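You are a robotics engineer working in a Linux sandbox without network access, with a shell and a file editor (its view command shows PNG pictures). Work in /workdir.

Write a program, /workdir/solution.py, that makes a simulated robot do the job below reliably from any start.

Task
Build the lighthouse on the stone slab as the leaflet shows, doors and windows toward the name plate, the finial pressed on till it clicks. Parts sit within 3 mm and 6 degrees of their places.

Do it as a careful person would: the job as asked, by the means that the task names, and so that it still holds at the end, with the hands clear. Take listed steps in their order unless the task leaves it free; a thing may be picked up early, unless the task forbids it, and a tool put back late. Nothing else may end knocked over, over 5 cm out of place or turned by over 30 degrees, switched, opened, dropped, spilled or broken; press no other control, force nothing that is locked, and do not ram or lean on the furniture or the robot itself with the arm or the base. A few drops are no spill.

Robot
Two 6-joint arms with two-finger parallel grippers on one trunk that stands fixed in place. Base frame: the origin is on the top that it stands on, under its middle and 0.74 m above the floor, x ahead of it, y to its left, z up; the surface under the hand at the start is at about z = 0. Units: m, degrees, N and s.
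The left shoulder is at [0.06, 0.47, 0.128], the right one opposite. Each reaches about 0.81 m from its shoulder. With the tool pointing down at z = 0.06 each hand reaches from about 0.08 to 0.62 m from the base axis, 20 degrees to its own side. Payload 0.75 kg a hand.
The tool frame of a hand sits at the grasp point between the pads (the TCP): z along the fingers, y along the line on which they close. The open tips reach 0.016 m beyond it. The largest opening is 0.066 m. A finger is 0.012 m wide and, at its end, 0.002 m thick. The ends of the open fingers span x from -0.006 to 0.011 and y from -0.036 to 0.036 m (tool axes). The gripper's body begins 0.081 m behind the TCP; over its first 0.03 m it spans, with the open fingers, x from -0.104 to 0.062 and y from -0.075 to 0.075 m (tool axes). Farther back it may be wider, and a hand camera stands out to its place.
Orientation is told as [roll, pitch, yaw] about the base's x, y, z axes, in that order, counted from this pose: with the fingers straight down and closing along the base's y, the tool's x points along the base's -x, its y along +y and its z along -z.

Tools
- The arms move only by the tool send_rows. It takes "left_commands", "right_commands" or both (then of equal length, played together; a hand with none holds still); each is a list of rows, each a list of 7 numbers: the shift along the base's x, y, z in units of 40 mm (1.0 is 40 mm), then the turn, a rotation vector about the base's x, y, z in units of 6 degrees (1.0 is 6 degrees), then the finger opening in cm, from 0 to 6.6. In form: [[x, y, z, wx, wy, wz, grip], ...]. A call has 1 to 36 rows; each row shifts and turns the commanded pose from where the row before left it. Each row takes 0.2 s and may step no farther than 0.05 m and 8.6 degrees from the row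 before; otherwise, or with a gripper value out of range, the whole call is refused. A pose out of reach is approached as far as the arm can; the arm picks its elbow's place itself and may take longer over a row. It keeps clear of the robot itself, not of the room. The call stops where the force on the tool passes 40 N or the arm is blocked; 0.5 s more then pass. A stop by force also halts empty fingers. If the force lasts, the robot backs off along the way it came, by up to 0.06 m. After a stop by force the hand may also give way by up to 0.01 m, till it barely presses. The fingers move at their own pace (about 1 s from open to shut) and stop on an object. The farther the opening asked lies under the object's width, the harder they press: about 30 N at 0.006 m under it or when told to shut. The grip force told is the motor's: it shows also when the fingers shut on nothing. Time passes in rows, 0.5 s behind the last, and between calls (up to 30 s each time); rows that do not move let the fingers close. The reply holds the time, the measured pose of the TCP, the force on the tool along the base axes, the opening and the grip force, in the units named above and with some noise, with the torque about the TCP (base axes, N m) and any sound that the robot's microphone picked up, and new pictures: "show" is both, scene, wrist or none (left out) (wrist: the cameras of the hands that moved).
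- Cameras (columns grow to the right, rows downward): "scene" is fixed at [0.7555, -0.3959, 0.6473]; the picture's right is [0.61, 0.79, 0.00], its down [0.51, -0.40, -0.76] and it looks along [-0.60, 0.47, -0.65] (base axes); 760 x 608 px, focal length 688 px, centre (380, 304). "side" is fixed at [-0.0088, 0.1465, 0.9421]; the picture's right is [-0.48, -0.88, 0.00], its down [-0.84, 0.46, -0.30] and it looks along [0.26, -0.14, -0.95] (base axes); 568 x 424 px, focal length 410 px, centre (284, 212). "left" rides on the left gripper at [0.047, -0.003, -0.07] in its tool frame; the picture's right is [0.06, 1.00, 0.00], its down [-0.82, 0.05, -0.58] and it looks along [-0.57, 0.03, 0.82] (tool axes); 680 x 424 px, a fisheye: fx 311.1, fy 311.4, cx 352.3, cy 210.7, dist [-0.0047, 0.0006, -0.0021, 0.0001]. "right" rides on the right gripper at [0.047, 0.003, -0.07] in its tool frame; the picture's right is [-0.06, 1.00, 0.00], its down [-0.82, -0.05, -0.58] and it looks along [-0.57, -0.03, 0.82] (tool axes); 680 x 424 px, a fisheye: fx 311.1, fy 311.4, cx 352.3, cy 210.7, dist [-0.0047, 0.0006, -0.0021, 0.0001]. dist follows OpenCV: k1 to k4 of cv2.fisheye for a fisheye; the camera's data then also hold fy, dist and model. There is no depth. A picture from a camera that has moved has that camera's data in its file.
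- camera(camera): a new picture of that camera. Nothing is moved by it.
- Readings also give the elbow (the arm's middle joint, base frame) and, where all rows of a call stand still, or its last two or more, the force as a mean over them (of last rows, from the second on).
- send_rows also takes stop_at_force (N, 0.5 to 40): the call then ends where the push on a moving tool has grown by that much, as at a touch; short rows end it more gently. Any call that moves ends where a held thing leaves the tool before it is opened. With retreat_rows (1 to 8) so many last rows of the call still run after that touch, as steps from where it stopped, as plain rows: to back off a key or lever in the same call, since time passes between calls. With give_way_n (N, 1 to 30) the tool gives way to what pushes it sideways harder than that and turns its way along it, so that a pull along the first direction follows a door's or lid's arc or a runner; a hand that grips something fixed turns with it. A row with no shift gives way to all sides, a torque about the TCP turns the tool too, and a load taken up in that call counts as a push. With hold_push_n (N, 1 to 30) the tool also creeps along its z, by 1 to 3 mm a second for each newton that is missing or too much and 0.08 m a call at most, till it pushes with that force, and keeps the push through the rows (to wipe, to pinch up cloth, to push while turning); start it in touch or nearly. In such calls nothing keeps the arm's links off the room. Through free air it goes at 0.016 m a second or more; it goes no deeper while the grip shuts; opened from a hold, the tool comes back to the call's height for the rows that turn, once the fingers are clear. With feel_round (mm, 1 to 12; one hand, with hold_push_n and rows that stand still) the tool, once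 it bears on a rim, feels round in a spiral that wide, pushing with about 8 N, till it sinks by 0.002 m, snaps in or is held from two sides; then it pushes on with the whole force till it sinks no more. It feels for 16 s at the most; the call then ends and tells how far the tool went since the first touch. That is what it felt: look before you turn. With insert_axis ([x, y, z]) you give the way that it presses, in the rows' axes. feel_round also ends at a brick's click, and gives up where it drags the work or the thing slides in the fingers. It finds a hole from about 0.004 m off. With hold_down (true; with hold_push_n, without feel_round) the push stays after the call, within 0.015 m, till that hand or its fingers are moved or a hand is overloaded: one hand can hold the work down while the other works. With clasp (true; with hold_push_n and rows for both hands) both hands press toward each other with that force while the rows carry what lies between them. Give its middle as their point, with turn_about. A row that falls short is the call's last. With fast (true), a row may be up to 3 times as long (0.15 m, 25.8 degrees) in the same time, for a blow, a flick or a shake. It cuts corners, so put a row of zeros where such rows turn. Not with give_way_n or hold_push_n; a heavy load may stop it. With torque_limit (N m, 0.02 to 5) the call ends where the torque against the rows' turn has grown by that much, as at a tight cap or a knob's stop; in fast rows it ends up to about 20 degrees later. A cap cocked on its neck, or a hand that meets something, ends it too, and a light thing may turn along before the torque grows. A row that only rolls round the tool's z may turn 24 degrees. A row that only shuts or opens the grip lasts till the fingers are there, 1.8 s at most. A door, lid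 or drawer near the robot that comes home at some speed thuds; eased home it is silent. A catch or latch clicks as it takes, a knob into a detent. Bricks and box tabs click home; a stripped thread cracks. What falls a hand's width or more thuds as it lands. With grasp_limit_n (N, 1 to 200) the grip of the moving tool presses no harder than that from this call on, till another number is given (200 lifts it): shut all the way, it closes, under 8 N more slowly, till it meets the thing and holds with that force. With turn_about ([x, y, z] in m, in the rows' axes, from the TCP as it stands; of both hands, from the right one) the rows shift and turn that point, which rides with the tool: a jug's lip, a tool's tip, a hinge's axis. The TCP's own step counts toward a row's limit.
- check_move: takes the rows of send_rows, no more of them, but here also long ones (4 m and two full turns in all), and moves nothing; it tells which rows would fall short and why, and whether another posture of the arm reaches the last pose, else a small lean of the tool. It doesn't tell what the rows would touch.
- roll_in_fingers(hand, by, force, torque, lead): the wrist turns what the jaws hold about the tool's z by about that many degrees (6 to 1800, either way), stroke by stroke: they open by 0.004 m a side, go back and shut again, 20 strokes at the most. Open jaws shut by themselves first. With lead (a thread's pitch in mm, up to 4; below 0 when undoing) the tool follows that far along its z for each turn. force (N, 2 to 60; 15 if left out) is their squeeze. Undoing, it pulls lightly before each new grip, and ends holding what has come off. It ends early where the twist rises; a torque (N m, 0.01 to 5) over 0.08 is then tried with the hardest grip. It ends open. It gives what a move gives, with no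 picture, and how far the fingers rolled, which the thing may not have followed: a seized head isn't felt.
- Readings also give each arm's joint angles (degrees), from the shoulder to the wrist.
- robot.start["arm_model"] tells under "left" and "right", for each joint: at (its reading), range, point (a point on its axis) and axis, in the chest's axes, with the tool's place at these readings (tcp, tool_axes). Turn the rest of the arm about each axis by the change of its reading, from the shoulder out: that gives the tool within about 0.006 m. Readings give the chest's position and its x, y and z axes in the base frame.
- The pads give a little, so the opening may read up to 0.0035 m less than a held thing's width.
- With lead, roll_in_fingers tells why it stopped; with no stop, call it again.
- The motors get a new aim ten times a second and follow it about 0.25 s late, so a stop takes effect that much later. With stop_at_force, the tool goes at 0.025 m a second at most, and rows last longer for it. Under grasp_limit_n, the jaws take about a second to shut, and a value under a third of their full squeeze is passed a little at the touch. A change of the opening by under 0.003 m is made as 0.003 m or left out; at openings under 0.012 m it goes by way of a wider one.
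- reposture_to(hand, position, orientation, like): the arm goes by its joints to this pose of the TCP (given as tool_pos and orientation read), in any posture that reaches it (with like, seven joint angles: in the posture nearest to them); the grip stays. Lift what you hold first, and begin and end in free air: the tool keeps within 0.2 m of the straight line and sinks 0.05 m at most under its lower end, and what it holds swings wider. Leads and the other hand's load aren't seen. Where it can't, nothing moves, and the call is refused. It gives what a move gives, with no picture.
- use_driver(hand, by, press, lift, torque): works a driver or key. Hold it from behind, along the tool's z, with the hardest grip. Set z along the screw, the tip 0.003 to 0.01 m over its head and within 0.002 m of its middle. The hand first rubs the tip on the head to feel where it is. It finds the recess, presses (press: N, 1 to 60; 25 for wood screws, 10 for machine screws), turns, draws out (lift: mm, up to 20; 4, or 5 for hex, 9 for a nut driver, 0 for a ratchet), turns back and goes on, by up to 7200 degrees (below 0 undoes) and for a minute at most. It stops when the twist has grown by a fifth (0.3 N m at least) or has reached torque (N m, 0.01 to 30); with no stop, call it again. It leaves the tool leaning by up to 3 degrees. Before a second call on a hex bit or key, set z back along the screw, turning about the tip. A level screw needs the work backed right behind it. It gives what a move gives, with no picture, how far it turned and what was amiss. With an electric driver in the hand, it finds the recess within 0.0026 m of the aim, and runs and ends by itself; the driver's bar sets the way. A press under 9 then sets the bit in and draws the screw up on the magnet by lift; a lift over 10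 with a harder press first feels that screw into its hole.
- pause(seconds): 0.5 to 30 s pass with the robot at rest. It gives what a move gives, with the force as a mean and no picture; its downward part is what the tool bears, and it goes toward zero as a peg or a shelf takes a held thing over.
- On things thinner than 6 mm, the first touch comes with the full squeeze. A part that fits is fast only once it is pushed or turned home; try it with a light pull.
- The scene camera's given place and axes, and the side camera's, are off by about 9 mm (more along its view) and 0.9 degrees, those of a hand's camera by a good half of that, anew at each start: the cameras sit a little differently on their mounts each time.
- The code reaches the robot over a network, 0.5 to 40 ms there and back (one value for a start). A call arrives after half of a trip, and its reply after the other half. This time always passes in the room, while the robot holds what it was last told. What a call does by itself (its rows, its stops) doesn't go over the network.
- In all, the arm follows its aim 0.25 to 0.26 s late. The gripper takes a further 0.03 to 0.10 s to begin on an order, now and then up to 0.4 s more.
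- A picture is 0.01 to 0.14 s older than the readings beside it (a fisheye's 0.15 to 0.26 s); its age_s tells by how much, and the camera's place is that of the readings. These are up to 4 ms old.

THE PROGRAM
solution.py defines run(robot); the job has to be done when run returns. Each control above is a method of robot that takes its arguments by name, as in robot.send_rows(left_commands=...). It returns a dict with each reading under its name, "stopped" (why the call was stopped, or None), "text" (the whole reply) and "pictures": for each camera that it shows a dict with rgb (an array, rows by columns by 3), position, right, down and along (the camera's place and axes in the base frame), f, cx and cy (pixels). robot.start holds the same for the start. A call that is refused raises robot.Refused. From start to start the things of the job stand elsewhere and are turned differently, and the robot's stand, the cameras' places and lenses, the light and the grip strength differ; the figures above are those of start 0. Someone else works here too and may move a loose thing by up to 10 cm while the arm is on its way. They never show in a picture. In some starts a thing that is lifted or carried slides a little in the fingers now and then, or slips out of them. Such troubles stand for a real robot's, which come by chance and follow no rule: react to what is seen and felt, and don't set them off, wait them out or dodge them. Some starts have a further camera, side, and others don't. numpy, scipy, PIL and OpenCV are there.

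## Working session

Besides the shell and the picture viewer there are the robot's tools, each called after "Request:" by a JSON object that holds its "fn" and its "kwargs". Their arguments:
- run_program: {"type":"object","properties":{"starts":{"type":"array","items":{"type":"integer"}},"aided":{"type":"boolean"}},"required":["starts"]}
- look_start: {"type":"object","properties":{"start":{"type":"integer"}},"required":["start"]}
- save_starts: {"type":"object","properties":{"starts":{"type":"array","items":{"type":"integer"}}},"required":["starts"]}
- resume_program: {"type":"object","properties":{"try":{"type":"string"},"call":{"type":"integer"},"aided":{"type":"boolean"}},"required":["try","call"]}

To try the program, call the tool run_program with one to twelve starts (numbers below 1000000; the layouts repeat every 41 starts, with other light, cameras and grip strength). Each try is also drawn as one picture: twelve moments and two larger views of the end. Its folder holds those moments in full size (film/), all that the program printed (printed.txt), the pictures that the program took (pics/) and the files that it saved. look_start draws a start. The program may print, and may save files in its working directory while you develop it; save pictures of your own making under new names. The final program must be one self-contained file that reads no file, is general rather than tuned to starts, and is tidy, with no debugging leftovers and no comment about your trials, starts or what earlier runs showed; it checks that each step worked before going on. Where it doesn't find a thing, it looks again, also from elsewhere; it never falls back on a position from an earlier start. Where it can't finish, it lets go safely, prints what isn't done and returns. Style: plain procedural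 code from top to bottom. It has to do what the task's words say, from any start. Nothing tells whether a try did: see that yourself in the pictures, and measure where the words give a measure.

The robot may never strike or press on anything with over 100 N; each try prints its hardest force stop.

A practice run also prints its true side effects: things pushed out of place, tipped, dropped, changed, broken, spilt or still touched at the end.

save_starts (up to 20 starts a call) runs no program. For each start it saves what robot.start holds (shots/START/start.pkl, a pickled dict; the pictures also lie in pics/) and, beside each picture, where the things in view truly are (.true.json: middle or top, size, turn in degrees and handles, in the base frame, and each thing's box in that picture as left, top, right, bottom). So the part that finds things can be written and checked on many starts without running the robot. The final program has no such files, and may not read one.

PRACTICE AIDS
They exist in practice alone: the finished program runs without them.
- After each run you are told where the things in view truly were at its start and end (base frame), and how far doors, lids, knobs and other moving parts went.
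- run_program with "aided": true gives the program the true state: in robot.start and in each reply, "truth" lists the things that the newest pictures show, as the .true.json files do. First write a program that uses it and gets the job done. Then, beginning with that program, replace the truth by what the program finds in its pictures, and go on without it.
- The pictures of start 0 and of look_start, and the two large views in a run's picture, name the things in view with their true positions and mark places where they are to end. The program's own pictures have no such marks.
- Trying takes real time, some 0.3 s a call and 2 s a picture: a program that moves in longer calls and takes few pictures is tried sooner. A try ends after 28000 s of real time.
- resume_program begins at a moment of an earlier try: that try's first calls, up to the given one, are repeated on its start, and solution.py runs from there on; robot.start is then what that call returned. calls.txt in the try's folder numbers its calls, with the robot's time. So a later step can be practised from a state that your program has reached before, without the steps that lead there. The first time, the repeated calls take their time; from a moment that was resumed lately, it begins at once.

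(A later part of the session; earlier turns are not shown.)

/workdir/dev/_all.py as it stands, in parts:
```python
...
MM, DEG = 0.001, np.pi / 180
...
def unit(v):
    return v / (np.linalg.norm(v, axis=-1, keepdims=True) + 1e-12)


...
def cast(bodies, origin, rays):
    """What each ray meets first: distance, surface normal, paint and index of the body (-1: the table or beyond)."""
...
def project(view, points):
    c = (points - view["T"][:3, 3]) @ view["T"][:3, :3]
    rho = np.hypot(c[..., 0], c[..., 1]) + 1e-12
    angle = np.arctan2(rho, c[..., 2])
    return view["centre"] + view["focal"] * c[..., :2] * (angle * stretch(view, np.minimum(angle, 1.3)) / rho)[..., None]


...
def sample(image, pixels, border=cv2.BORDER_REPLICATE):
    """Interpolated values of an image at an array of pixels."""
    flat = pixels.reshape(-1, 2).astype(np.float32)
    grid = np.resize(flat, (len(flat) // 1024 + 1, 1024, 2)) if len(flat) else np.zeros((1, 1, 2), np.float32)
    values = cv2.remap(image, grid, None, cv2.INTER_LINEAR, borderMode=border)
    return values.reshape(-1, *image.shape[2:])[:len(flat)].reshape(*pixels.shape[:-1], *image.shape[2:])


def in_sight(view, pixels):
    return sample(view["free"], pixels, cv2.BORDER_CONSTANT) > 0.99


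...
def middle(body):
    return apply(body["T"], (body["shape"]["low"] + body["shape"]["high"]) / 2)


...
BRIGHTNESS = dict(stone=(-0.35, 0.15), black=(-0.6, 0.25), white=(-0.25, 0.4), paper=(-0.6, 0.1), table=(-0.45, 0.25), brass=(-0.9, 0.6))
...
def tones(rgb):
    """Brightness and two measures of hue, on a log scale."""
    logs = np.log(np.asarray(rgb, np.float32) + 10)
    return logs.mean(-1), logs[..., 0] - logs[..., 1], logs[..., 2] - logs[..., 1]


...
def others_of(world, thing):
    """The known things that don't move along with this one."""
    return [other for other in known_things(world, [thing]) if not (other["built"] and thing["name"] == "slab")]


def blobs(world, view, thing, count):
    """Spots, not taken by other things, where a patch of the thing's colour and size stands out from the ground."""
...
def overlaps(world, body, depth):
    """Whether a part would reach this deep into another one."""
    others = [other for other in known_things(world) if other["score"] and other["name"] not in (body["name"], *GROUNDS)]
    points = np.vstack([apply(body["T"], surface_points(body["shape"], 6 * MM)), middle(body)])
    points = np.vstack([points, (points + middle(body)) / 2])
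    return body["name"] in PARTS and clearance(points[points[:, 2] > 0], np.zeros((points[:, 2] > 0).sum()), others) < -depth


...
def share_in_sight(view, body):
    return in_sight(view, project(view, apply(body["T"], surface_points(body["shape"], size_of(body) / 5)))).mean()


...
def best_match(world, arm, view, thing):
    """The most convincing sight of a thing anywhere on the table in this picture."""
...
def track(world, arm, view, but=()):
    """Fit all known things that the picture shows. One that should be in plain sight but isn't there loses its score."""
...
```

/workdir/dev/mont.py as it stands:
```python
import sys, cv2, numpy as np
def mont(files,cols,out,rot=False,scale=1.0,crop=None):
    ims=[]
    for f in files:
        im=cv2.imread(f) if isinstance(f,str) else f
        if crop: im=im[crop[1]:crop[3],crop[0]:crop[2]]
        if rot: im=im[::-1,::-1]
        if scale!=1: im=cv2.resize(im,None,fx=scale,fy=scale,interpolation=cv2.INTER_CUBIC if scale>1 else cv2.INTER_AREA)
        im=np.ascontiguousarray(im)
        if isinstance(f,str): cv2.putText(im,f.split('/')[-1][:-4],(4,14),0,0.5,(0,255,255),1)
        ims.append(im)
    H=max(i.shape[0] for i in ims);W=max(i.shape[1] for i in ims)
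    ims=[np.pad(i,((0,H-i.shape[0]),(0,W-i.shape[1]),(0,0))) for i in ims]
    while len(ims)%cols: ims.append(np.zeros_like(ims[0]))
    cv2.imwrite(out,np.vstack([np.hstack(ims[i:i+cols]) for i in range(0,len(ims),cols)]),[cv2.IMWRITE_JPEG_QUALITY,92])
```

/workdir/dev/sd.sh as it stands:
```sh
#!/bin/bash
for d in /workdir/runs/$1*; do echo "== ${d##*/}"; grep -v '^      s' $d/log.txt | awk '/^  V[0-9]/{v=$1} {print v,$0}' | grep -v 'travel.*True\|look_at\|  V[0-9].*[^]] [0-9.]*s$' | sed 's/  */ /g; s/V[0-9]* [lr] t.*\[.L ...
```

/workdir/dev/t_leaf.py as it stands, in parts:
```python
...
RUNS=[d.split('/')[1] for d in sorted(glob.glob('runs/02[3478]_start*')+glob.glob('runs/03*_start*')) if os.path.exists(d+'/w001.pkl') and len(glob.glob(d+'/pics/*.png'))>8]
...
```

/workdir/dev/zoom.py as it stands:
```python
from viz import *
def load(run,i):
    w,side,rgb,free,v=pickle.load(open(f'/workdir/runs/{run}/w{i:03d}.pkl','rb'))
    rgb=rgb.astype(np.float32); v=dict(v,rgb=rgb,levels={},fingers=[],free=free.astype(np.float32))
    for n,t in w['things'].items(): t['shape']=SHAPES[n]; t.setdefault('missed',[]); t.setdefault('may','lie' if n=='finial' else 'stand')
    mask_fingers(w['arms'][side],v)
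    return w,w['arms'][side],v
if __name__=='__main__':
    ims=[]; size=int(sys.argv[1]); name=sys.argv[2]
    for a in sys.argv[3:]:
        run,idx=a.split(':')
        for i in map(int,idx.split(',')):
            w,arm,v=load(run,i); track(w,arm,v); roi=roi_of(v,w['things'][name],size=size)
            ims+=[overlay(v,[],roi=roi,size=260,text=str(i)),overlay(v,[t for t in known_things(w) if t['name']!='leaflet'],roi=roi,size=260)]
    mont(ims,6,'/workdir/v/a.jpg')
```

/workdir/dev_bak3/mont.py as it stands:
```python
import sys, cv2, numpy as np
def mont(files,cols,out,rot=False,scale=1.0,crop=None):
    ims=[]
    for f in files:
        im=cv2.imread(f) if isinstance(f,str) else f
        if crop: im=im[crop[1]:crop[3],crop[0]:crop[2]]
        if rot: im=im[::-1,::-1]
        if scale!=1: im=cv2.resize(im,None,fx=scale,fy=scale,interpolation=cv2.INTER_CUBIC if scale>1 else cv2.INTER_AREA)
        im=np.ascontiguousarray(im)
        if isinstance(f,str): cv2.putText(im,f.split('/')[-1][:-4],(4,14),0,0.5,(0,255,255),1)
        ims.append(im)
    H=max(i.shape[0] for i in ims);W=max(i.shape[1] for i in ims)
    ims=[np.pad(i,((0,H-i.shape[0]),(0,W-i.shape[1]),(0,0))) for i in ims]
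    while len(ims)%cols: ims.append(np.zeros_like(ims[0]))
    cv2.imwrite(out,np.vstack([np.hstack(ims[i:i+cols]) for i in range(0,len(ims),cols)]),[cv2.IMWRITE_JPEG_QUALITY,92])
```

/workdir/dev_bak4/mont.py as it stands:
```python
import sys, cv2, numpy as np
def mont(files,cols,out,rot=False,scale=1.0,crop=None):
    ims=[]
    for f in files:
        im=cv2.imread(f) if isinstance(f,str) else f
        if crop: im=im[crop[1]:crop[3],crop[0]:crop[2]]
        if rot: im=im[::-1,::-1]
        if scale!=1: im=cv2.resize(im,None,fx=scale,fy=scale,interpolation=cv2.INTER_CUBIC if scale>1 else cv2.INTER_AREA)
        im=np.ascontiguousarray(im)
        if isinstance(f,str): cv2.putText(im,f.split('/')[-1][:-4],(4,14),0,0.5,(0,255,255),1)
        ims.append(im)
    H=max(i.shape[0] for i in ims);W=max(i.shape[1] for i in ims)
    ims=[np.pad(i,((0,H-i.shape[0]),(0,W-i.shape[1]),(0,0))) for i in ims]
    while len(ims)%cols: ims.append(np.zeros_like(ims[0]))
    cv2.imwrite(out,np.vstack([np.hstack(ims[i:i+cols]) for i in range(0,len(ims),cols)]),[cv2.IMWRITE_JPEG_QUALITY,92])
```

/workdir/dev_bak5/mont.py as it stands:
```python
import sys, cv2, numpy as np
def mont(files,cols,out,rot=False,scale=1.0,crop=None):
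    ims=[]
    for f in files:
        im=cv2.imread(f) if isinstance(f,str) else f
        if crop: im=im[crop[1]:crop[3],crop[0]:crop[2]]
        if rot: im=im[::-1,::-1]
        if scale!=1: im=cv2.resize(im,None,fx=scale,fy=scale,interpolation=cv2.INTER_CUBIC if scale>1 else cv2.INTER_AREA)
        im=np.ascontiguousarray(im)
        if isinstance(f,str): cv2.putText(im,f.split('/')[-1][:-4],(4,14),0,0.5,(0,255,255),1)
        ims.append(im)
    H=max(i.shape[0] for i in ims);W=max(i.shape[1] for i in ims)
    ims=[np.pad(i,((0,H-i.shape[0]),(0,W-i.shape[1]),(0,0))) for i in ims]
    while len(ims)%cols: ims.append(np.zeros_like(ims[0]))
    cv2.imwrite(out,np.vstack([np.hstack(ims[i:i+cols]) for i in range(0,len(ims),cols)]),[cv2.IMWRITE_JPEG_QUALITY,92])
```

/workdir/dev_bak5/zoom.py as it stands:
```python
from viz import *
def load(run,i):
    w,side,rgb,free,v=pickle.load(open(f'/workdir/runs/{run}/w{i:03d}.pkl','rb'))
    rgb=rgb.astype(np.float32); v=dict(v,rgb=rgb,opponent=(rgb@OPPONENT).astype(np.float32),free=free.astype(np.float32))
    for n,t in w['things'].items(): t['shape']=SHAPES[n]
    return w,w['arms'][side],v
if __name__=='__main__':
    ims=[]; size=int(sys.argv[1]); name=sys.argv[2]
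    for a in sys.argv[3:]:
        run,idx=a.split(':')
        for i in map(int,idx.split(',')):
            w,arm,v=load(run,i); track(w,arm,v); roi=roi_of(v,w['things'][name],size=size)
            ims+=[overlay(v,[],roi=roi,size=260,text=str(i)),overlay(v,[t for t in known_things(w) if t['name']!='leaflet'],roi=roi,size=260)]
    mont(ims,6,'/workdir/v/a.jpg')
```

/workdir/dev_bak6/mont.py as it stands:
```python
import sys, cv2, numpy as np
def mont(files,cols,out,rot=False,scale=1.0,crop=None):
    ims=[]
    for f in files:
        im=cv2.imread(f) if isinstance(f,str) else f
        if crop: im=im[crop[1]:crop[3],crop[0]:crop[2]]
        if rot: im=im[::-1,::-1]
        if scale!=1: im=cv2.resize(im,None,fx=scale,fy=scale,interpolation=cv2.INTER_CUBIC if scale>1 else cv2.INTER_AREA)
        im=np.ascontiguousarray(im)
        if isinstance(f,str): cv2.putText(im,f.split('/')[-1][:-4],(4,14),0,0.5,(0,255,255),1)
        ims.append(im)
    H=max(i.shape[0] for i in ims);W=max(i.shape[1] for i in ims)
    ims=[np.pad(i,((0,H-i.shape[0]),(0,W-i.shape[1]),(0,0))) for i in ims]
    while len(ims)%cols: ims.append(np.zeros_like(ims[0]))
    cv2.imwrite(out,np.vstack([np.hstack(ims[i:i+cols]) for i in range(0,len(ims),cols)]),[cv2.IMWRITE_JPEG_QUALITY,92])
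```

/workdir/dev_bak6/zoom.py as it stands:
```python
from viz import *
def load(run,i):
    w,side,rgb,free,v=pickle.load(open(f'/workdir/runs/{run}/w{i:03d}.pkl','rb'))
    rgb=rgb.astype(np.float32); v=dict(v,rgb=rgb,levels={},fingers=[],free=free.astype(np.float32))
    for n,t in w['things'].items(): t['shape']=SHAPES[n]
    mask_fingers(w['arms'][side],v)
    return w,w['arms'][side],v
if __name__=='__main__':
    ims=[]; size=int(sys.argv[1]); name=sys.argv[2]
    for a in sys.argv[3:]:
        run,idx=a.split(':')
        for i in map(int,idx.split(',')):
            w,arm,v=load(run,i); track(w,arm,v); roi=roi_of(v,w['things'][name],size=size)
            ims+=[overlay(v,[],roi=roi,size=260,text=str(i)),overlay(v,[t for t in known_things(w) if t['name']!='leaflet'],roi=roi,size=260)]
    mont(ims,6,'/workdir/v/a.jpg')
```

Request:
{"fn": "run_program", "kwargs": {"starts": [101,7023,11329,12903], "aided": true}}

```text
start 101: the program ran to its end; ended at 585 s after 128 calls; force stops 0; side effects: none; picture: runs/031_start101/film.png
truly, at the start (base frame, m): stone slab middle [0.344, 0.08, 0.023], turned -162.0 degrees; door drum middle [0.369, 0.354, 0.027], turned -93.0 degrees; wide red drum middle [0.26, 0.264, 0.027], turned -93.0 degrees; window drum middle [0.264, 0.359, 0.027], turned -93.0 degrees; narrow red drum middle [0.365, 0.259, 0.027], turned -93.0 degrees; black gallery middle [0.392, -0.112, 0.017], turned -90.0 degrees; yellow lamp middle [0.4, -0.175, 0.019], turned -90.0 degrees; clear lantern middle [0.395, -0.23, 0.023], turned -90.0 degrees; green dome middle [0.325, -0.11, 0.022], turned -90.0 degrees; white cottage middle [0.262, -0.12, 0.021], turned -90.0 degrees; red roof middle [0.262, -0.215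, 0.021], turned -90.0 degrees; orange life ring middle [0.33, -0.23, 0.01], turned -90.0 degrees; brass finial middle [0.316, -0.051, 0.007], turned -82.0 degrees; lantern tray middle [0.33, -0.17, 0.008], turned -90.0 degrees; tower tray middle [0.317, 0.306, 0.008], turned -93.0 degrees; lighthouse leaflet middle [0.577, 0.029, 0.133], turned -90.0 degrees
truly, at the end (base frame, m): stone slab middle [0.344, 0.08, 0.023], turned -162.0 degrees; door drum middle [0.369, 0.354, 0.027], turned -93.0 degrees; wide red drum middle [0.26, 0.264, 0.027], turned -93.0 degrees; window drum middle [0.264, 0.359, 0.027], turned -93.0 degrees; narrow red drum middle [0.365, 0.259, 0.027], turned -93.0 degrees; black gallery middle [0.392, -0.112, 0.017], turned -90.0 degrees; yellow lamp middle [0.4, -0.175, 0.019], turned -90.0 degrees; clear lantern middle [0.395, -0.23, 0.023], turned -90.0 degrees; green dome middle [0.325, -0.11, 0.022], turned -90.0 degrees; white cottage middle [0.313, -0.023, 0.025], turned 176.0 degrees; red roof middle [0.262, -0.215, 0.021], turned -90.0 degrees; orange life ring middle [0.33, -0.23, 0.01], turned -90.0 degrees; brass finial middle [0.312, -0.051, 0.007], turned -170.0 degrees; tower tray middle [0.317, 0.306, 0.008], turned -93.0 degrees; toy boat middle [0.25, 0.6, 0.018], turned -20.0 degrees; lantern tray middle [0.33, -0.17, 0.008], turned -90.0 degrees
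Not done: cottage, roof, life ring, door drum, wide red drum, window drum, narrow red drum, gallery, lamp, lantern, dome, finial
pics 27 cpu 301 worst (360.3, 'lantern') (72.0, 'roof') tilt 88

start 7023: the program ran to its end; ended at 1514 s after 285 calls; force stops 0; side effects: none; picture: runs/031_start7023/film.png
truly, at the start (base frame, m): stone slab middle [0.446, -0.016, 0.023], turned 11.0 degrees; door drum middle [0.387, -0.281, 0.027], turned 87.0 degrees; wide red drum middle [0.497, -0.192, 0.027], turned 87.0 degrees; window drum middle [0.492, -0.287, 0.027], turned 87.0 degrees; narrow red drum middle [0.392, -0.187, 0.027], turned 87.0 degrees; black gallery middle [0.371, 0.15, 0.017], turned 94.0 degrees; yellow lamp middle [0.359, 0.212, 0.019], turned 94.0 degrees; clear lantern middle [0.36, 0.267, 0.023], turned 94.0 degrees; green dome middle [0.438, 0.153, 0.022], turned 94.0 degrees; white cottage middle [0.5, 0.167, 0.021], turned 94.0 degrees; red roof middle [0.493, 0.262, 0.021], turned 94.0 degrees; orange life ring middle [0.425, 0.272, 0.01], turned 94.0 degrees; brass finial middle [0.4, 0.212, 0.012], turned 14.0 degrees; lighthouse leaflet middle [0.178, 0.021, 0.133], turned 91.0 degrees; lantern tray middle [0.429, 0.212, 0.008], turned 94.0 degrees; tower tray middle [0.44, -0.234, 0.008], turned 87.0 degrees
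truly, at the end (base frame, m): stone slab middle [0.446, -0.016, 0.023], turned 11.0 degrees; door drum middle [0.387, -0.281, 0.027], turned 87.0 degrees; wide red drum middle [0.497, -0.192, 0.027], turned 87.0 degrees; window drum middle [0.492, -0.287, 0.027], turned 87.0 degrees; narrow red drum middle [0.392, -0.187, 0.027], turned 87.0 degrees; black gallery middle [0.371, 0.15, 0.017], turned 94.0 degrees; yellow lamp middle [0.359, 0.212, 0.019], turned 94.0 degrees; clear lantern middle [0.36, 0.267, 0.023], turned 94.0 degrees; green dome middle [0.438, 0.156, 0.022], turned 92.0 degrees; white cottage middle [0.441, 0.128, 0.03], turned 4.0 degrees; red roof middle [0.493, 0.262, 0.021], turned 94.0 degrees; orange life ring middle [0.425, 0.272, 0.01], turned 94.0 degrees; brass finial middle [0.401, 0.209, 0.012], turned -63.0 degrees; toy boat middle [0.5, -0.55, 0.018], turned 160.0 degrees; tower tray middle [0.44, -0.234, 0.008], turned 87.0 degrees; lantern tray middle [0.429, 0.212, 0.008], turned 94.0 degrees
Not done: cottage, roof, life ring, door drum, wide red drum, window drum, narrow red drum, gallery, lamp, lantern, dome, finial
pics 59 cpu 919 worst (336.3, 'lantern') (83.0, 'roof') tilt 119

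start 11329: the program ran to its end; ended at 2403 s after 1320 calls; force stops 0; side effects: none; picture: runs/031_start11329/film.png
truly, at the start (base frame, m): stone slab middle [0.305, 0.055, 0.023], turned 28.0 degrees; door drum middle [0.341, 0.365, 0.027], turned -79.0 degrees; wide red drum middle [0.256, 0.251, 0.027], turned -79.0 degrees; window drum middle [0.238, 0.345, 0.027], turned -79.0 degrees; narrow red drum middle [0.359, 0.272, 0.027], turned -79.0 degrees; black gallery middle [0.386, -0.124, 0.017], turned -89.0 degrees; yellow lamp middle [0.369, -0.192, 0.019], turned -174.0 degrees; clear lantern middle [0.391, -0.242, 0.023], turned -89.0 degrees; green dome middle [0.319, -0.123, 0.022], turned -89.0 degrees; white cottage middle [0.256, -0.135, 0.021], turned -89.0 degrees; red roof middle [0.258, -0.23, 0.021], turned -89.0 degrees; orange life ring middle [0.326, -0.243, 0.01], turned -89.0 degrees; brass finial middle [0.33, -0.183, 0.016], turned -89.0 degrees; lantern tray middle [0.325, -0.183, 0.008], turned -89.0 degrees; lighthouse leaflet middle [0.594, 0.016, 0.133], turned -88.0 degrees; tower tray middle [0.301, 0.306, 0.008], turned -79.0 degrees
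truly, at the end (base frame, m): stone slab middle [0.305, 0.055, 0.023], turned 28.0 degrees; door drum middle [0.269, 0.044, 0.046], turned 27.0 degrees; wide red drum middle [0.269, 0.045, 0.082], turned -80.0 degrees; window drum middle [0.269, 0.045, 0.118], turned 28.0 degrees; narrow red drum middle [0.268, 0.045, 0.154], turned -85.0 degrees; black gallery middle [0.268, 0.045, 0.18], turned -98.0 degrees; yellow lamp middle [0.268, 0.045, 0.195], turned -143.0 degrees; clear lantern middle [0.268, 0.045, 0.199], turned -84.0 degrees; green dome middle [0.267, 0.045, 0.227], turned 21.0 degrees; white cottage middle [0.333, 0.095, 0.04], turned 29.0 degrees; red roof middle [0.333, 0.096, 0.065], turned -151.0 degrees; orange life ring middle [0.364, 0.045, 0.029], turned -87.0 degrees; brass finial middle [0.267, 0.045, 0.247], turned 69.0 degrees; tower tray middle [0.301, 0.307, 0.008], turned -79.0 degrees; toy boat middle [0.25, 0.6, 0.018], turned -20.0 degrees; lantern tray middle [0.324, -0.185, 0.008], turned -89.0 degrees
The lighthouse is built and the finial has clicked.
pics 185 cpu 716 worst (2.0, 'roof') (1.0, 'roof') tilt 0

start 12903: the program ran to its end; ended at 502 s after 253 calls; force stops 0; side effects: none; picture: runs/031_start12903/film.png
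truly, at the start (base frame, m): stone slab middle [0.332, 0.043, 0.023], turned -177.0 degrees; door drum middle [0.364, 0.319, 0.027], turned -97.0 degrees; wide red drum middle [0.248, 0.238, 0.027], turned -97.0 degrees; window drum middle [0.26, 0.332, 0.027], turned -97.0 degrees; narrow red drum middle [0.352, 0.225, 0.027], turned -97.0 degrees; black gallery middle [0.39, -0.132, 0.017], turned -93.0 degrees; yellow lamp middle [0.395, -0.196, 0.019], turned -93.0 degrees; clear lantern middle [0.387, -0.25, 0.023], turned -93.0 degrees; green dome middle [0.324, -0.126, 0.022], turned -93.0 degrees; white cottage middle [0.26, -0.133, 0.021], turned -93.0 degrees; red roof middle [0.255, -0.228, 0.021], turned -93.0 degrees; orange life ring middle [0.322, -0.247, 0.01], turned -93.0 degrees; brass finial middle [0.33, -0.199, 0.012], turned -121.0 degrees; lantern tray middle [0.325, -0.187, 0.008], turned -93.0 degrees; tower tray middle [0.308, 0.276, 0.008], turned -97.0 degrees; lighthouse leaflet middle [0.562, -0.005, 0.133], turned -92.0 degrees
truly, at the end (base frame, m): stone slab middle [0.332, 0.043, 0.023], turned -177.0 degrees; door drum middle [0.364, 0.319, 0.027], turned -97.0 degrees; wide red drum middle [0.248, 0.238, 0.027], turned -97.0 degrees; window drum middle [0.26, 0.332, 0.027], turned -97.0 degrees; narrow red drum middle [0.352, 0.225, 0.027], turned -97.0 degrees; black gallery middle [0.39, -0.132, 0.017], turned -93.0 degrees; yellow lamp middle [0.395, -0.196, 0.019], turned -93.0 degrees; clear lantern middle [0.387, -0.25, 0.023], turned -93.0 degrees; green dome middle [0.324, -0.13, 0.022], turned -92.0 degrees; white cottage middle [0.288, 0.019, 0.04], turned -178.0 degrees; red roof middle [0.288, 0.019, 0.065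], turned -179.0 degrees; orange life ring middle [0.298, -0.11, 0.019], turned -170.0 degrees; brass finial middle [0.328, -0.198, 0.012], turned 162.0 degrees; tower tray middle [0.308, 0.276, 0.008], turned -97.0 degrees; toy boat middle [0.25, 0.6, 0.018], turned -20.0 degrees; lantern tray middle [0.325, -0.187, 0.008], turned -93.0 degrees
Not done: life ring, door drum, wide red drum, window drum, narrow red drum, gallery, lamp, lantern, dome, finial
pics 42 cpu 202 worst (337.3, 'lantern') (80.0, 'window drum') tilt 90
```

```bash
cd /workdir && dev/sd.sh 031 110 45
```

```text
== 031_start101
V7 SURVEY leaflet [-2. -4.] -0.9;
V10 !! TESTDROP cottage [291 -32. 76]
V10 !! MOVED finial [316. -51. 7.] [312. -51. 7.] tilt 88 since V 10
V12 adopt cottage 0.00>0.64 [ 803 -193 28] up0 err[ 490 -170 3] tilt37
V13 next_move cottage => None 2.5s
V13 adopt cottage 0.00>0.52 [ 724 -187 28] up0 err[ 411 -164 3] tilt37
V14 next_move cottage => None 2.6s
V14 adopt cottage 0.00>0.36 [ 771 -114 21] up0 err[458 -91 -3] tilt37
V15 next_move cottage => None 2.0s
V15 adopt cottage 0.00>0.62 [ 733 -187 28] up0 err[ 420 -164 3] tilt37
V16 next_move cottage => None 1.9s
V16 adopt cottage 0.00>0.39 [ 771 -100 21] up0 err[458 -77 -3] tilt37
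V17 next_move cottage => None 1.9s
V17 adopt cottage 0.00>0.50 [ 687 -184 27] up-0 err[ 374 -161 2] tilt37
V18 next_move cottage => None 2.9s
V18 adopt cottage 0.00>0.54 [ 846 -193. 27] up-0 err[ 533 -170. 2] tilt37
V19 next_move cottage => None 2.6s
V19 adopt cottage 0.00>0.57 [ 766. -189 28] up0 err[ 453. -166 3] tilt37
V20 next_move cottage => None 2.9s
V20 adopt cottage 0.00>0.37 [ 771 -168 22] up0 err[ 458 -145 -2] tilt37
V21 next_move cottage => None 2.7s
V21 adopt cottage 0.00>0.52 [ 781 -190 28. ] up-0 err[ 468 -167 3. ] tilt37
V22 next_move cottage => None 2.8s
V22 adopt cottage 0.00>0.57 [ 776 -188 28] up0 err[ 463 -165 3] tilt37
V23 next_move cottage => None 2.3s
V24 adopt cottage 0.00>0.56 [ 708. -185 28] up0 err[ 395. -162 3] tilt37
V25 next_move cottage => None 2.4s
V25 adopt cottage 0.00>0.37 [769 -87 21] up0 err[456 -64 -3] tilt37
V26 next_move cottage => None 1.8s
== 031_start11329
V3 SURVEY leaflet [-1. 3.] -1.9;
V29 !! SLID life ring [ 0 -1 0 -6 -0 -0]
V31 adopt door drum 0.00>0.52 [311 349 27. ] up1 err[2 2 0. ] tilt0
V31 !! MOVED door drum [341. 365. 27.] [309. 347. 27.] tilt 0 since V 31
V32 close_on door drum => False 3.2s
V39 !! TESTDROP door drum [294 111 130. ]
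V46 adopt door drum 0.00>0.42 [ 93 200 22. ] up-1 err[0 2 0. ] tilt180
V47 !! NARROW next_move 3.0
V47 !! NARROW next_move 47.7
V47 !! NARROW next_move 47.4
V47 !! NARROW next_move 47.4
V47 !! NARROW next_move 45.5
V47 !! NARROW next_move 38.4
V47 !! NARROW next_move 9.6
V47 !! NARROW next_move 47.3
V47 !! NARROW next_move 47.4
V47 !! NARROW next_move 44.9
V47 !! NARROW next_move 45.3
V47 !! NARROW next_move 44.6
V47 !! NARROW next_move 21.5
V47 !! NARROW next_move 21.3
V47 !! NARROW next_move 20.7
V47 PLAN door drum left 3 pick -35 place 52 to [ 331 -224 34. ] detour up-1.0>-0.1
V52 PLAN door drum right 5 pick 30 place 32 to [ 251 -222 34. ] detour up-0.1>-0.1
V52 adopt door drum 0.00>0.56 [ 328 -245. 32] up-0 err[-3 -2. -0] tilt93
V53 close_on door drum => False 6.7s
V53 PLAN door drum right 4 pick 50 place -43 to [267 45 24] 
V79 !! TESTDROP window drum [236 351 163]
V80 adopt window drum 0.00>0.66 [235 351 27. ] up1 err[2 2 0. ] tilt0
V92 !! c 682 ['stopped in row 5 (left hand): the held thing left the tool; the commanded pose is now the measu
V92 fit_in narrow red drum => False w21.3
V92 adopt narrow red drum 0.00>0.56 [365 276 27. ] up1 err[2 0 0. ] tilt0
V110 !! TESTDROP lamp [ 353 -123 209]
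V110 !! MOVED dome [ 319. -123. 22.] [ 320. -119. 22.] tilt 0 since V 110
V111 adopt lamp 0.00>0.71 [ 322 -165. 14. ] up0 err[-3 -2. 0. ] tilt90
V112 PLAN lamp right 4 pick -35 place 54 to [267. 42 181] 
V114 !! MOVED finial [ 330. -183. 16.] [ 326. -186. 16.] tilt 0 since V 114
V122 !! TESTDROP lantern [ 388 -228 200]
V124 adopt lantern 0.00>0.37 [ 352 -241 22] up1 err[-3 -2 -0] tilt0
V135 !! TESTDROP dome [308 -48 242]
V136 adopt dome 0.00>0.36 [320 -60. 19] up-0 err[-3 -2. -0] tilt17
V137 next_move dome => None 2.7s
V137 adopt dome 0.00>0.37 [319 -60 19] up-0 err[-4 -2 -0] tilt17
V138 !! NARROW next_move 2.2
V138 PLAN dome left 5 pick -45 place 49 to [265 43 209] 
== 031_start12903
V3 SURVEY leaflet [ 2. -1.] 0.0;
V6 !! SLID cottage [-0. 0 -3. 1. -0 -0]
V13 !! TESTDROP roof [ 271 -190 98]
V13 adopt roof 0.00>0.52 [ 272. -191 20] up1 err[ 3. -2 -0] tilt0
V24 !! TESTDROP life ring [334 -31 128]
V24 !! MOVED dome [ 324. -126. 22.] [ 323. -130. 22.] tilt 0 since V 24
V26 adopt life ring 0.00>0.46 [ 300 -109 17] up0 err[ 3 -0 0] tilt43
V27 PLAN life ring right 5 pick -25 place 24 to [287. 77 24] 
V29 adopt life ring 0.00>0.54 [ 301 -109 19] up0 err[3 0 0] tilt90
V30 close_on life ring => False 12.7s
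V30 next_move life ring => None 4.0s
V30 adopt life ring 0.00>0.67 [ 301 -109 19] up-0 err[3 0 0] tilt90
V31 next_move life ring => None 3.8s
V31 adopt life ring 0.00>0.66 [ 301 -109 19] up-0 err[3 0 0] tilt90
V32 next_move life ring => None 3.7s
V32 adopt life ring 0.00>0.67 [ 301 -109 19] up-0 err[3 0 0] tilt90
V33 next_move life ring => None 3.9s
V33 adopt life ring 0.00>0.67 [ 301 -109 19] up-0 err[3 0 0] tilt90
V34 next_move life ring => None 3.9s
V34 adopt life ring 0.00>0.68 [ 301 -109 19] up-0 err[3 0 0] tilt90
V35 next_move life ring => None 3.4s
V35 adopt life ring 0.00>0.66 [ 301 -109 19] up-0 err[3 0 0] tilt90
V36 next_move life ring => None 3.6s
V36 adopt life ring 0.00>0.67 [ 301 -109 19] up-0 err[3 0 0] tilt90
V37 next_move life ring => None 3.4s
V37 adopt life ring 0.00>0.63 [ 301 -109 19] up-0 err[3 0 0] tilt90
V38 next_move life ring => None 2.8s
V38 adopt life ring 0.00>0.67 [ 301 -109 19] up-0 err[3 0 0] tilt90
V39 next_move life ring => None 3.0s
V39 adopt life ring 0.00>0.65 [ 301 -109 19] up-0 err[3 0 0] tilt90
V40 next_move life ring => None 3.3s
V40 adopt life ring 0.00>0.67 [ 301 -109 19] up-0 err[3 0 0] tilt90
V41 next_move life ring => None 3.7s
== 031_start7023
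V6 SURVEY leaflet [-1. -1.] 0.5;
V9 !! TESTDROP cottage [479 45 74]
V10 adopt cottage 0.00>0.38 [439 124 32] up-0 err[-1 -3 2] tilt119
V11 PLAN cottage left 5 pick 0 place 31 to [488 172 25] detour up-0.5>0.0
V12 close_on cottage => False 9.3s
V12 next_move cottage => None 16.6s
V16 adopt cottage 0.00>0.59 [441 127 31] up0 err[ 0 -0 1] tilt119
V17 next_move cottage => None 21.5s
V19 LOST dome'] 14.9s
V23 adopt cottage 0.00>0.40 [441 126 31. ] up0 err[ 0 -1 1. ] tilt119
V24 next_move cottage => None 17.8s
V24 adopt cottage 0.00>0.41 [439 124 32] up0 err[-1 -3 2] tilt119
V25 next_move cottage => None 20.0s
V29 adopt cottage 0.00>0.59 [442 127 30] up-0 err[ 1 -0 0] tilt119
V30 next_move cottage => None 20.3s
V30 adopt cottage 0.00>0.39 [441 125 30] up-0 err[ 0 -2 0] tilt119
V31 next_move cottage => None 17.6s
V35 adopt cottage 0.00>0.58 [442 127 30] up0 err[ 1 -0 0] tilt119
V36 next_move cottage => None 23.4s
V38 LOST dome'] 14.7s
V42 adopt cottage 0.00>0.42 [438 114 27] up0 err[ -2 -13 -2] tilt119
V43 next_move cottage => None 19.0s
V47 adopt cottage 0.00>0.58 [442 128. 30] up0 err[1 0. 0] tilt119
V48 next_move cottage => None 17.4s
V50 LOST dome'] 9.9s
V52 adopt cottage 0.00>0.59 [442 127 31. ] up-0 err[ 1 -0 1. ] tilt119
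V53 next_move cottage => None 14.9s
V55 LOST dome'] 12.0s
V56 adopt cottage 0.00>0.37 [442 125 30] up0 err[ 1 -2 0] tilt119
V57 PLAN cottage left 5 pick -5 place 58 to [486 11 24] 
V58 close_on cottage => False 13.0s
V58 next_move cottage => None 17.5s
```

```bash
cd /workdir/dev && export OMP_NUM_THREADS=1 && python3 - <<'E'
import sys; sys.path.insert(0,'/workdir/dev')
from mont import mont
f=['031_start101/v011','031_start101/v012','031_start7023/v011','031_start7023/v012','031_start12903/v029','031_start12903/v031']
mont([f'/workdir/runs/{x}.jpg' for x in f],3,'/workdir/v/a.jpg',crop=(80,0,600,424))
E
cd ..; grep -h 'left the tool\|DROPPED' -B3 runs/02[3-8]*/log.txt runs/031_start11329/log.txt | grep -B2 'left the tool' | sed 's/  */ /g' | cut -c1-120; grep -v '^      s' runs/031_start12903/log.txt | sed 's/  */ /g' | sed -n '/ V27 /,/ V30 /p' | cut -c1-170;  grep -v '^      s' runs/031_start7023/log.txt | sed 's/  */ /g' | sed -n '/ V10 /,/ V12 /p' | cut -c1-170
```

```text
 s [-0.4 -0. -4.2 0.1 0.2 -0.3] -> [-0.5 0.4 -4.4 0.1 0.1 0.1] F [ 0. -0.3 2.2] 
 close_on wide red drum => True 3.1s
 !! c 264 ['stopped in row 1 (left hand): the held thing left the tool; the commanded pose is now the measured one']
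--
 s [-0.5 0.5 -2.5 0.4 0.2 -0.2] -> [-0.3 1.2 -2.9 0.1 -0. 0.3] F [-0.7 -1.1 3. ] 
 close_on wide red drum => True 3.4s
 !! c 290 ['stopped in row 4 (left hand): the held thing left the tool; the commanded pose is now the measured one']
--
 s [-0.1 -0.1 -4.9 -0.3 -0. -0.1] -> [ 0.2 -0.2 -5.4 -0.1 -0.1 -0.1] F [0.4 1.6 2.8] 
 close_on roof => True 2.3s
 !! c 101 ['stopped in row 1 (right hand): the held thing left the tool; the commanded pose is now the measured one']
--
 close_on roof => True 4.5s
 V21 r t288 c130 hand[ 0.2 -0. 0.1 0. -0. -0. ] part[ 0.7 0.1 0.5 0.1 -1.5 -0. ] 0.58/184 base 0.00/0 err[ 7.8 1.1 -0.1]
 !! c 131 ['stopped in row 14 (right hand): the held thing left the tool; the commanded pose is now the measured one']
--
 close_on narrow red drum => True 1.0s
 V92 l t1275 c681 hand[-0. -0.1 -0.2 0. -0. 0. ] part[-0. 0.1 -0.1 -0.1 0.2 0. ] 0.49/302 base 0.00/0 err[2.2 0.7 0.2] t
 !! c 682 ['stopped in row 5 (left hand): the held thing left the tool; the commanded pose is now the measured one']
--
 s [ 0.3 -0.7 0. -0.5 -0.1 -0.1] -> [-0. -0.1 0. 0. -0. -0. ] F [-0.2 2.6 5.9] 
 close_on finial => True 3.0s
 !! c 1168 ['stopped in row 4 (right hand): the held thing left the tool; the commanded pose is now the measured one']
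 V27 r t327 c200 hand[ 0.3 -0.4 0.2 -0.1 0.1 -0. ] part[ -30.2 -77.2 -114. 43.7 -31.2 -76.8] 0.58/111 base 0.52/84 err[ 3.8 -0.4 0.1] tilt43 4.5s
 look_at life ring => None 4.6s
 next_move life ring => ('right', np.float64(5.46), 'tilt', 24) 5.4s
PLAN life ring right 5.5 pick -25 place 24 w29 open34 to [287. 77.4 24.5] 
 travel life ring => True w65.9 q[ 69. 20. 101. -28. 49. -111.] 0.1s
 V28 r t346 c204 hand[-0.9 -0.1 -0.9 -0.1 0. 0.1] part[ 0.5 -0.1 0. -1.4 2.5 -3.8] 0.29/138 base 0.38/95 err[ 4.4 -0.2 0.3] tilt43 6.4s
 V29 r t358 c210 hand[-0.3 0.1 0.2 0.1 -0.1 0.1] part[-0. 0.2 -0.4 0.1 0.4 -1.5] 0.22/161 base 0.30/91 err[ 4.3 0.1 -0.1] tilt43 0.5s
 adopt life ring 0.00>0.54 [ 301.3 -109.4 19.6] up0.0 err[3.3 0.6 0.6] tilt90
 V30 r t368 c218 hand[-0. 0.1 -0.1 -0. 0. -0. ] part[ -4.3 3.8 6.1 36.3 -32. 88.1] 0.49/73 base 0.35/92 err[3.3 0.6 0.6] tilt90 5.5s
 V10 l t158 c67 hand[-0. -0.1 0. 0. -0. -0. ] 5.0s
 see_on_seat cottage => None w65.6 q[-42. 48. 42. -9. 69. 23.] 5.6s
 carry cottage => None 12.5s
 travel cottage => True w65.6 q[-55. 50. 33. 2. 97. -54.] 0.1s
 adopt cottage 0.00>0.38 [439.2 124.5 32.6] up-0.5 err[-1.8 -3.5 2.6] tilt119
 V11 l t170 c71 hand[ 0.5 -0.6 0.2 -0. 0.2 -0. ] part[-38.5 65.4 -33.9 -37.2 140. 91.2] 0.50/104 base 0.67/433 err[-1.8 -3.5 2.6] tilt119 yaw-168 10.5s
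 look_at cottage => None 10.6s
 next_move cottage => ('left', np.float64(5.59), 'tilt', 121) 3.1s
PLAN cottage left 5.6 pick 0 place 31 w60 open66 to [488.6 172.8 25.2] detour up-0.5>0.0
 travel cottage => True w65.6 q[ -43. 45. 55. 3. 82. -140.] 0.1s
 V12 l t190 c74 hand[-0.1 -0.1 -0.3 0. -0.1 0.2] part[ -0. 0.9 -2.9 -21.2 152.3 -89.9] 0.52/367 base 0.00/0 err[-0.7 -2.2 0.1] tilt119 yaw2 9.2s
```

View /workdir/v/a.jpg

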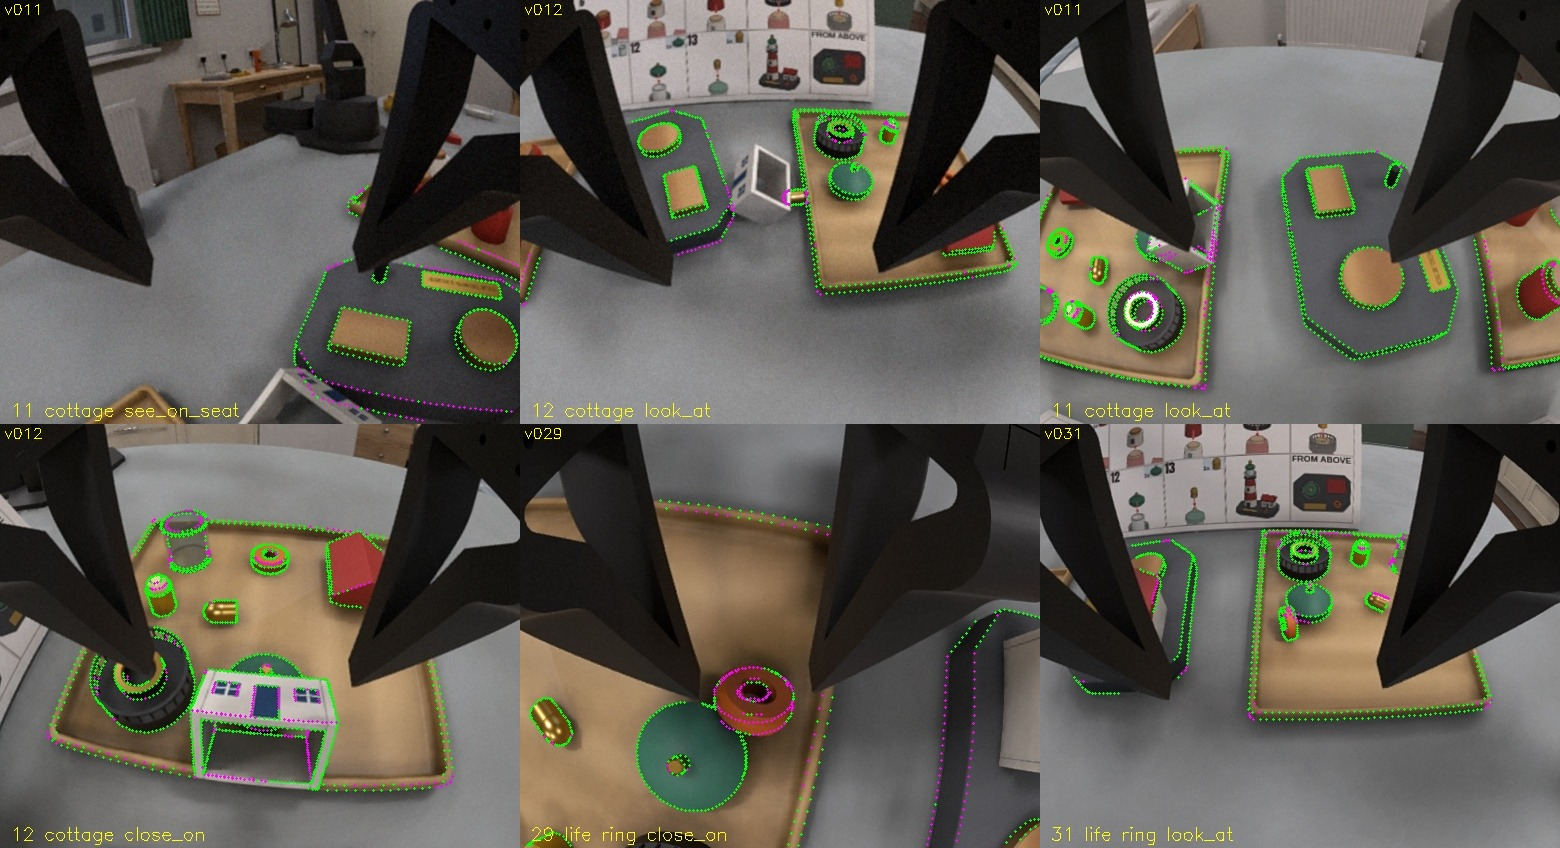

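```bash
cd /workdir/dev && export OMP_NUM_THREADS=1 && python3 - <<'E'
from zoom import *
import _all
w,arm,v=load('031_start101',12); p=w['things']['cottage']; track(w,arm,v)
print(np.array(blobs(w,v,p,8))*1e3)
mf=_all.match_from
def spy(*a,**k):
    m=mf(*a,**k); print(f"{m['score']:.2f} {m['support']:.2f} {m['edges']}",middle(m)*1e3,round(np.degrees(np.arccos(m['T'][2,2]))),overlaps(w,m,1.7*MM)); return m
_all.match_from=spy
best_match(w,arm,v,p)
E
```

```text
[[ 374.5  -25. ]
 [ 147.   -18. ]
 [ 441.  -200. ]
 [ 252.  -476.5]
 [ 234.5  -88. ]
 [ 189.  -277. ]
 [ 178.5   55.5]
 [ 182.   157. ]]
0.24 0.24 188 [351.4 -37.9  16. ] 0 False
0.17 0.17 147 [362.  -41.7  16. ] 0 False
0.18 0.18 146 [365.9 -30.9  16. ] 0 False
0.11 0.19 38 [ 254.2 -491.4   16. ] 0 False
0.34 0.34 149 [366.  -42.4  19.1] 94 False
0.33 0.33 150 [363.6 -42.3  21.1] 86 False
0.31 0.31 114 [358.4 -43.9  20.5] 89 False
0.30 0.30 110 [359.  -43.9  19.4] 93 False
0.30 0.30 123 [350.  -38.6  27.7] 91 False
0.32 0.32 150 [364.2 -43.5  27.8] 91 False
0.31 0.31 155 [349.  -39.   27.6] 91 False
0.20 0.20 167 [349.4 -38.4  28.2] 89 False
0.32 0.32 121 [365.2 -41.6  12.7] 94 False
0.26 0.26 149 [370.1 -43.9  31.1] 95 False
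0.28 0.28 143 [364.4 -42.2  25.6] 86 False
0.08 0.08 64 [366.6 -39.1  25.4] 93 False
0.32 0.32 145 [366.5 -43.   25.7] 94 False
0.30 0.30 113 [361.9 -40.7  16.1] 86 False
0.28 0.28 86 [365.1 -43.4  28. ] 84 False
0.26 0.26 112 [362.4 -40.1  33.2] 92 False
0.08 0.08 59 [362.6 -39.7  27.7] 90 False
0.32 0.32 145 [365.7 -42.9  26.5] 86 False
0.09 0.09 131 [367.1 -37.1  30. ] 84 False
0.27 0.27 136 [366.4 -42.7  28.9] 87 False
0.19 0.19 135 [359.  -44.6  30. ] 108 False
0.29 0.29 145 [372.3 -44.5  37.4] 90 False
0.30 0.30 148 [360.1 -42.7  29.3] 91 False
```

```bash
cd /workdir/dev && export OMP_NUM_THREADS=1 && python3 - <<'E'
from t_leaf import *
import _all
cases=[('031_start101',12,(313,-23)),('030_start101',16,(360,-35)),('031_start7023',16,(441,128)),('031_start7023',23,(441,128)),('031_start101',23,(313,-23))]
for rng in ((-0.25,0.4),(-0.6,0.4),(-1.0,0.4)):
    BRIGHTNESS['white']=rng; out=''
    for r,i,t in cases:
        w,arm,v=load(r,i); p=w['things']['cottage']; p['known']=False; track(w,arm,v)
        d=np.linalg.norm(np.array(blobs(w,v,p,8))*1e3-t,axis=1); out+=f' #{d.argmin()}:{d.min():.0f}'
    R=[]
    for r in RUNS[::2]:
        w9=load(r,5)[0]
        for i in range(4):
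            w,arm,v=load(r,i); track(w,arm,v)
            for n in ('cottage','door drum','window drum'):
                p=w['things'][n]; q=w9['things'][n]
                if share_in_sight(v,q)>.7:
                    d=np.linalg.norm(np.array(blobs(w,v,p,4)+[(9,9)])-middle(q)[:2],axis=1)*1e3; R.append((d.argmin(),d.min()))
    R=np.array(R); print(rng,out,len(R),R[:,0].mean(),np.percentile(R[:,1],[50,80,90,95]),(R[:,1]>18).mean())
E
```

```text
(-0.25, 0.4)  #0:62 #7:159 #0:33 #5:358 #6:107 84 0.6190476190476191 [13.3 19.8 21.3 25.2] 0.23809523809523808
(-0.6, 0.4)  #1:16 #5:120 #0:14 #6:413 #6:97 84 0.6428571428571429 [14.8 18.9 20.8 22.7] 0.23809523809523808
(-1.0, 0.4)  #0:31 #2:35 #0:19 #0:158 #4:94 84 0.5 [15.2 21.5 25.  27.8] 0.36904761904761907
```

```bash
cd /workdir/dev && export OMP_NUM_THREADS=1 && python3 - <<'E'
from t_leaf import *
import _all
cases=[('031_start101',12,'cottage',(313,-23)),('030_start101',16,'cottage',(360,-35)),('031_start7023',16,'cottage',(441,128)),('031_start7023',23,'cottage',(441,128)),('031_start101',23,'cottage',(313,-23)),('030_start8031',98,'lantern',(313,-173)),('030_start8031',97,'lantern',(313,-173)),('030_start9015',209,'finial',(323,-44)),('031_start11329',123,'lantern',(352,-241)),('031_start11329',136,'dome',(320,-60))]
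def tb(world, view, thing, count,ims):
    cell, size, others = 3.5 * MM, thing["shape"]["high"] - thing["shape"]["low"], others_of(world, thing)
    level = min(size[2] / 2, 0.02) + 3 * MM
    points = np.stack(np.meshgrid(np.arange(0, 0.75, cell), np.arange(-0.55, 0.55, cell), [level], indexing="ij"), -1)[:, :, 0]
    pixels, eye = project(view, points), view["T"][:3, 3]
    shown = in_sight(view, pixels)
    kind=np.full(shown.shape,-9,np.float32)
    _,n,paint,met=cast(others, eye, unit(points[shown] - eye))
    kind[shown]=np.where((paint<3)&(n[:,2]>.9),paint,-9)
    k=np.ones((7,7)); plain=(cv2.erode(kind,k)==cv2.dilate(kind,k))&(kind>=0)
    light=tones(cv2.GaussianBlur(view['rgb'],(0,0),1))[0]; tex=cv2.blur(np.abs(light-cv2.GaussianBlur(light,(0,0),2)),(3,3))
    seen=plain*((sample(tex,pixels)-0.01)/0.02).clip(0,1).astype(np.float32)
    ims.append(np.uint8(np.dstack([seen*255,seen*255,np.maximum(seen*255,plain*50)])[::-1,::-1]))
    sigma = min(size[:2]) / cell / 2.2
    score = cv2.GaussianBlur(seen, (0, 0), sigma) - 0.7 * cv2.GaussianBlur(seen, (0, 0), 2 * sigma)
    peaks = (score == cv2.dilate(score, np.ones((int(2 * sigma) + 3,) * 2))) & (score > 0.015)
    return list(points[peaks][np.argsort(-score[peaks])][:count, :2])
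ims=[]
for r,i,n,t in cases:
    w,arm,v=load(r,i); p=w['things'][n]; p['known']=False; track(w,arm,v); out=f'{r} {i} {n}'
    for b in (blobs(w,v,p,8),tb(w,v,p,8,ims)):
        d=np.linalg.norm(np.array(b+[(9,9)])*1e3-t,axis=1); out+=f' #{d.argmin()}:{d.min():.0f}'
    print(out)
mont(ims,5,'/workdir/v/a.jpg')
E
```

```text
031_start101 12 cottage #0:62 #1:30
030_start101 16 cottage #7:159 #0:8
031_start7023 16 cottage #0:33 #6:37
031_start7023 23 cottage #5:358 #2:113
031_start101 23 cottage #6:107 #3:190
030_start8031 98 lantern #0:15 #2:6
030_start8031 97 lantern #7:131 #0:370
030_start9015 209 finial #0:3 #7:389
031_start11329 123 lantern #7:201 #5:352
031_start11329 136 dome #0:12547 #0:328
```

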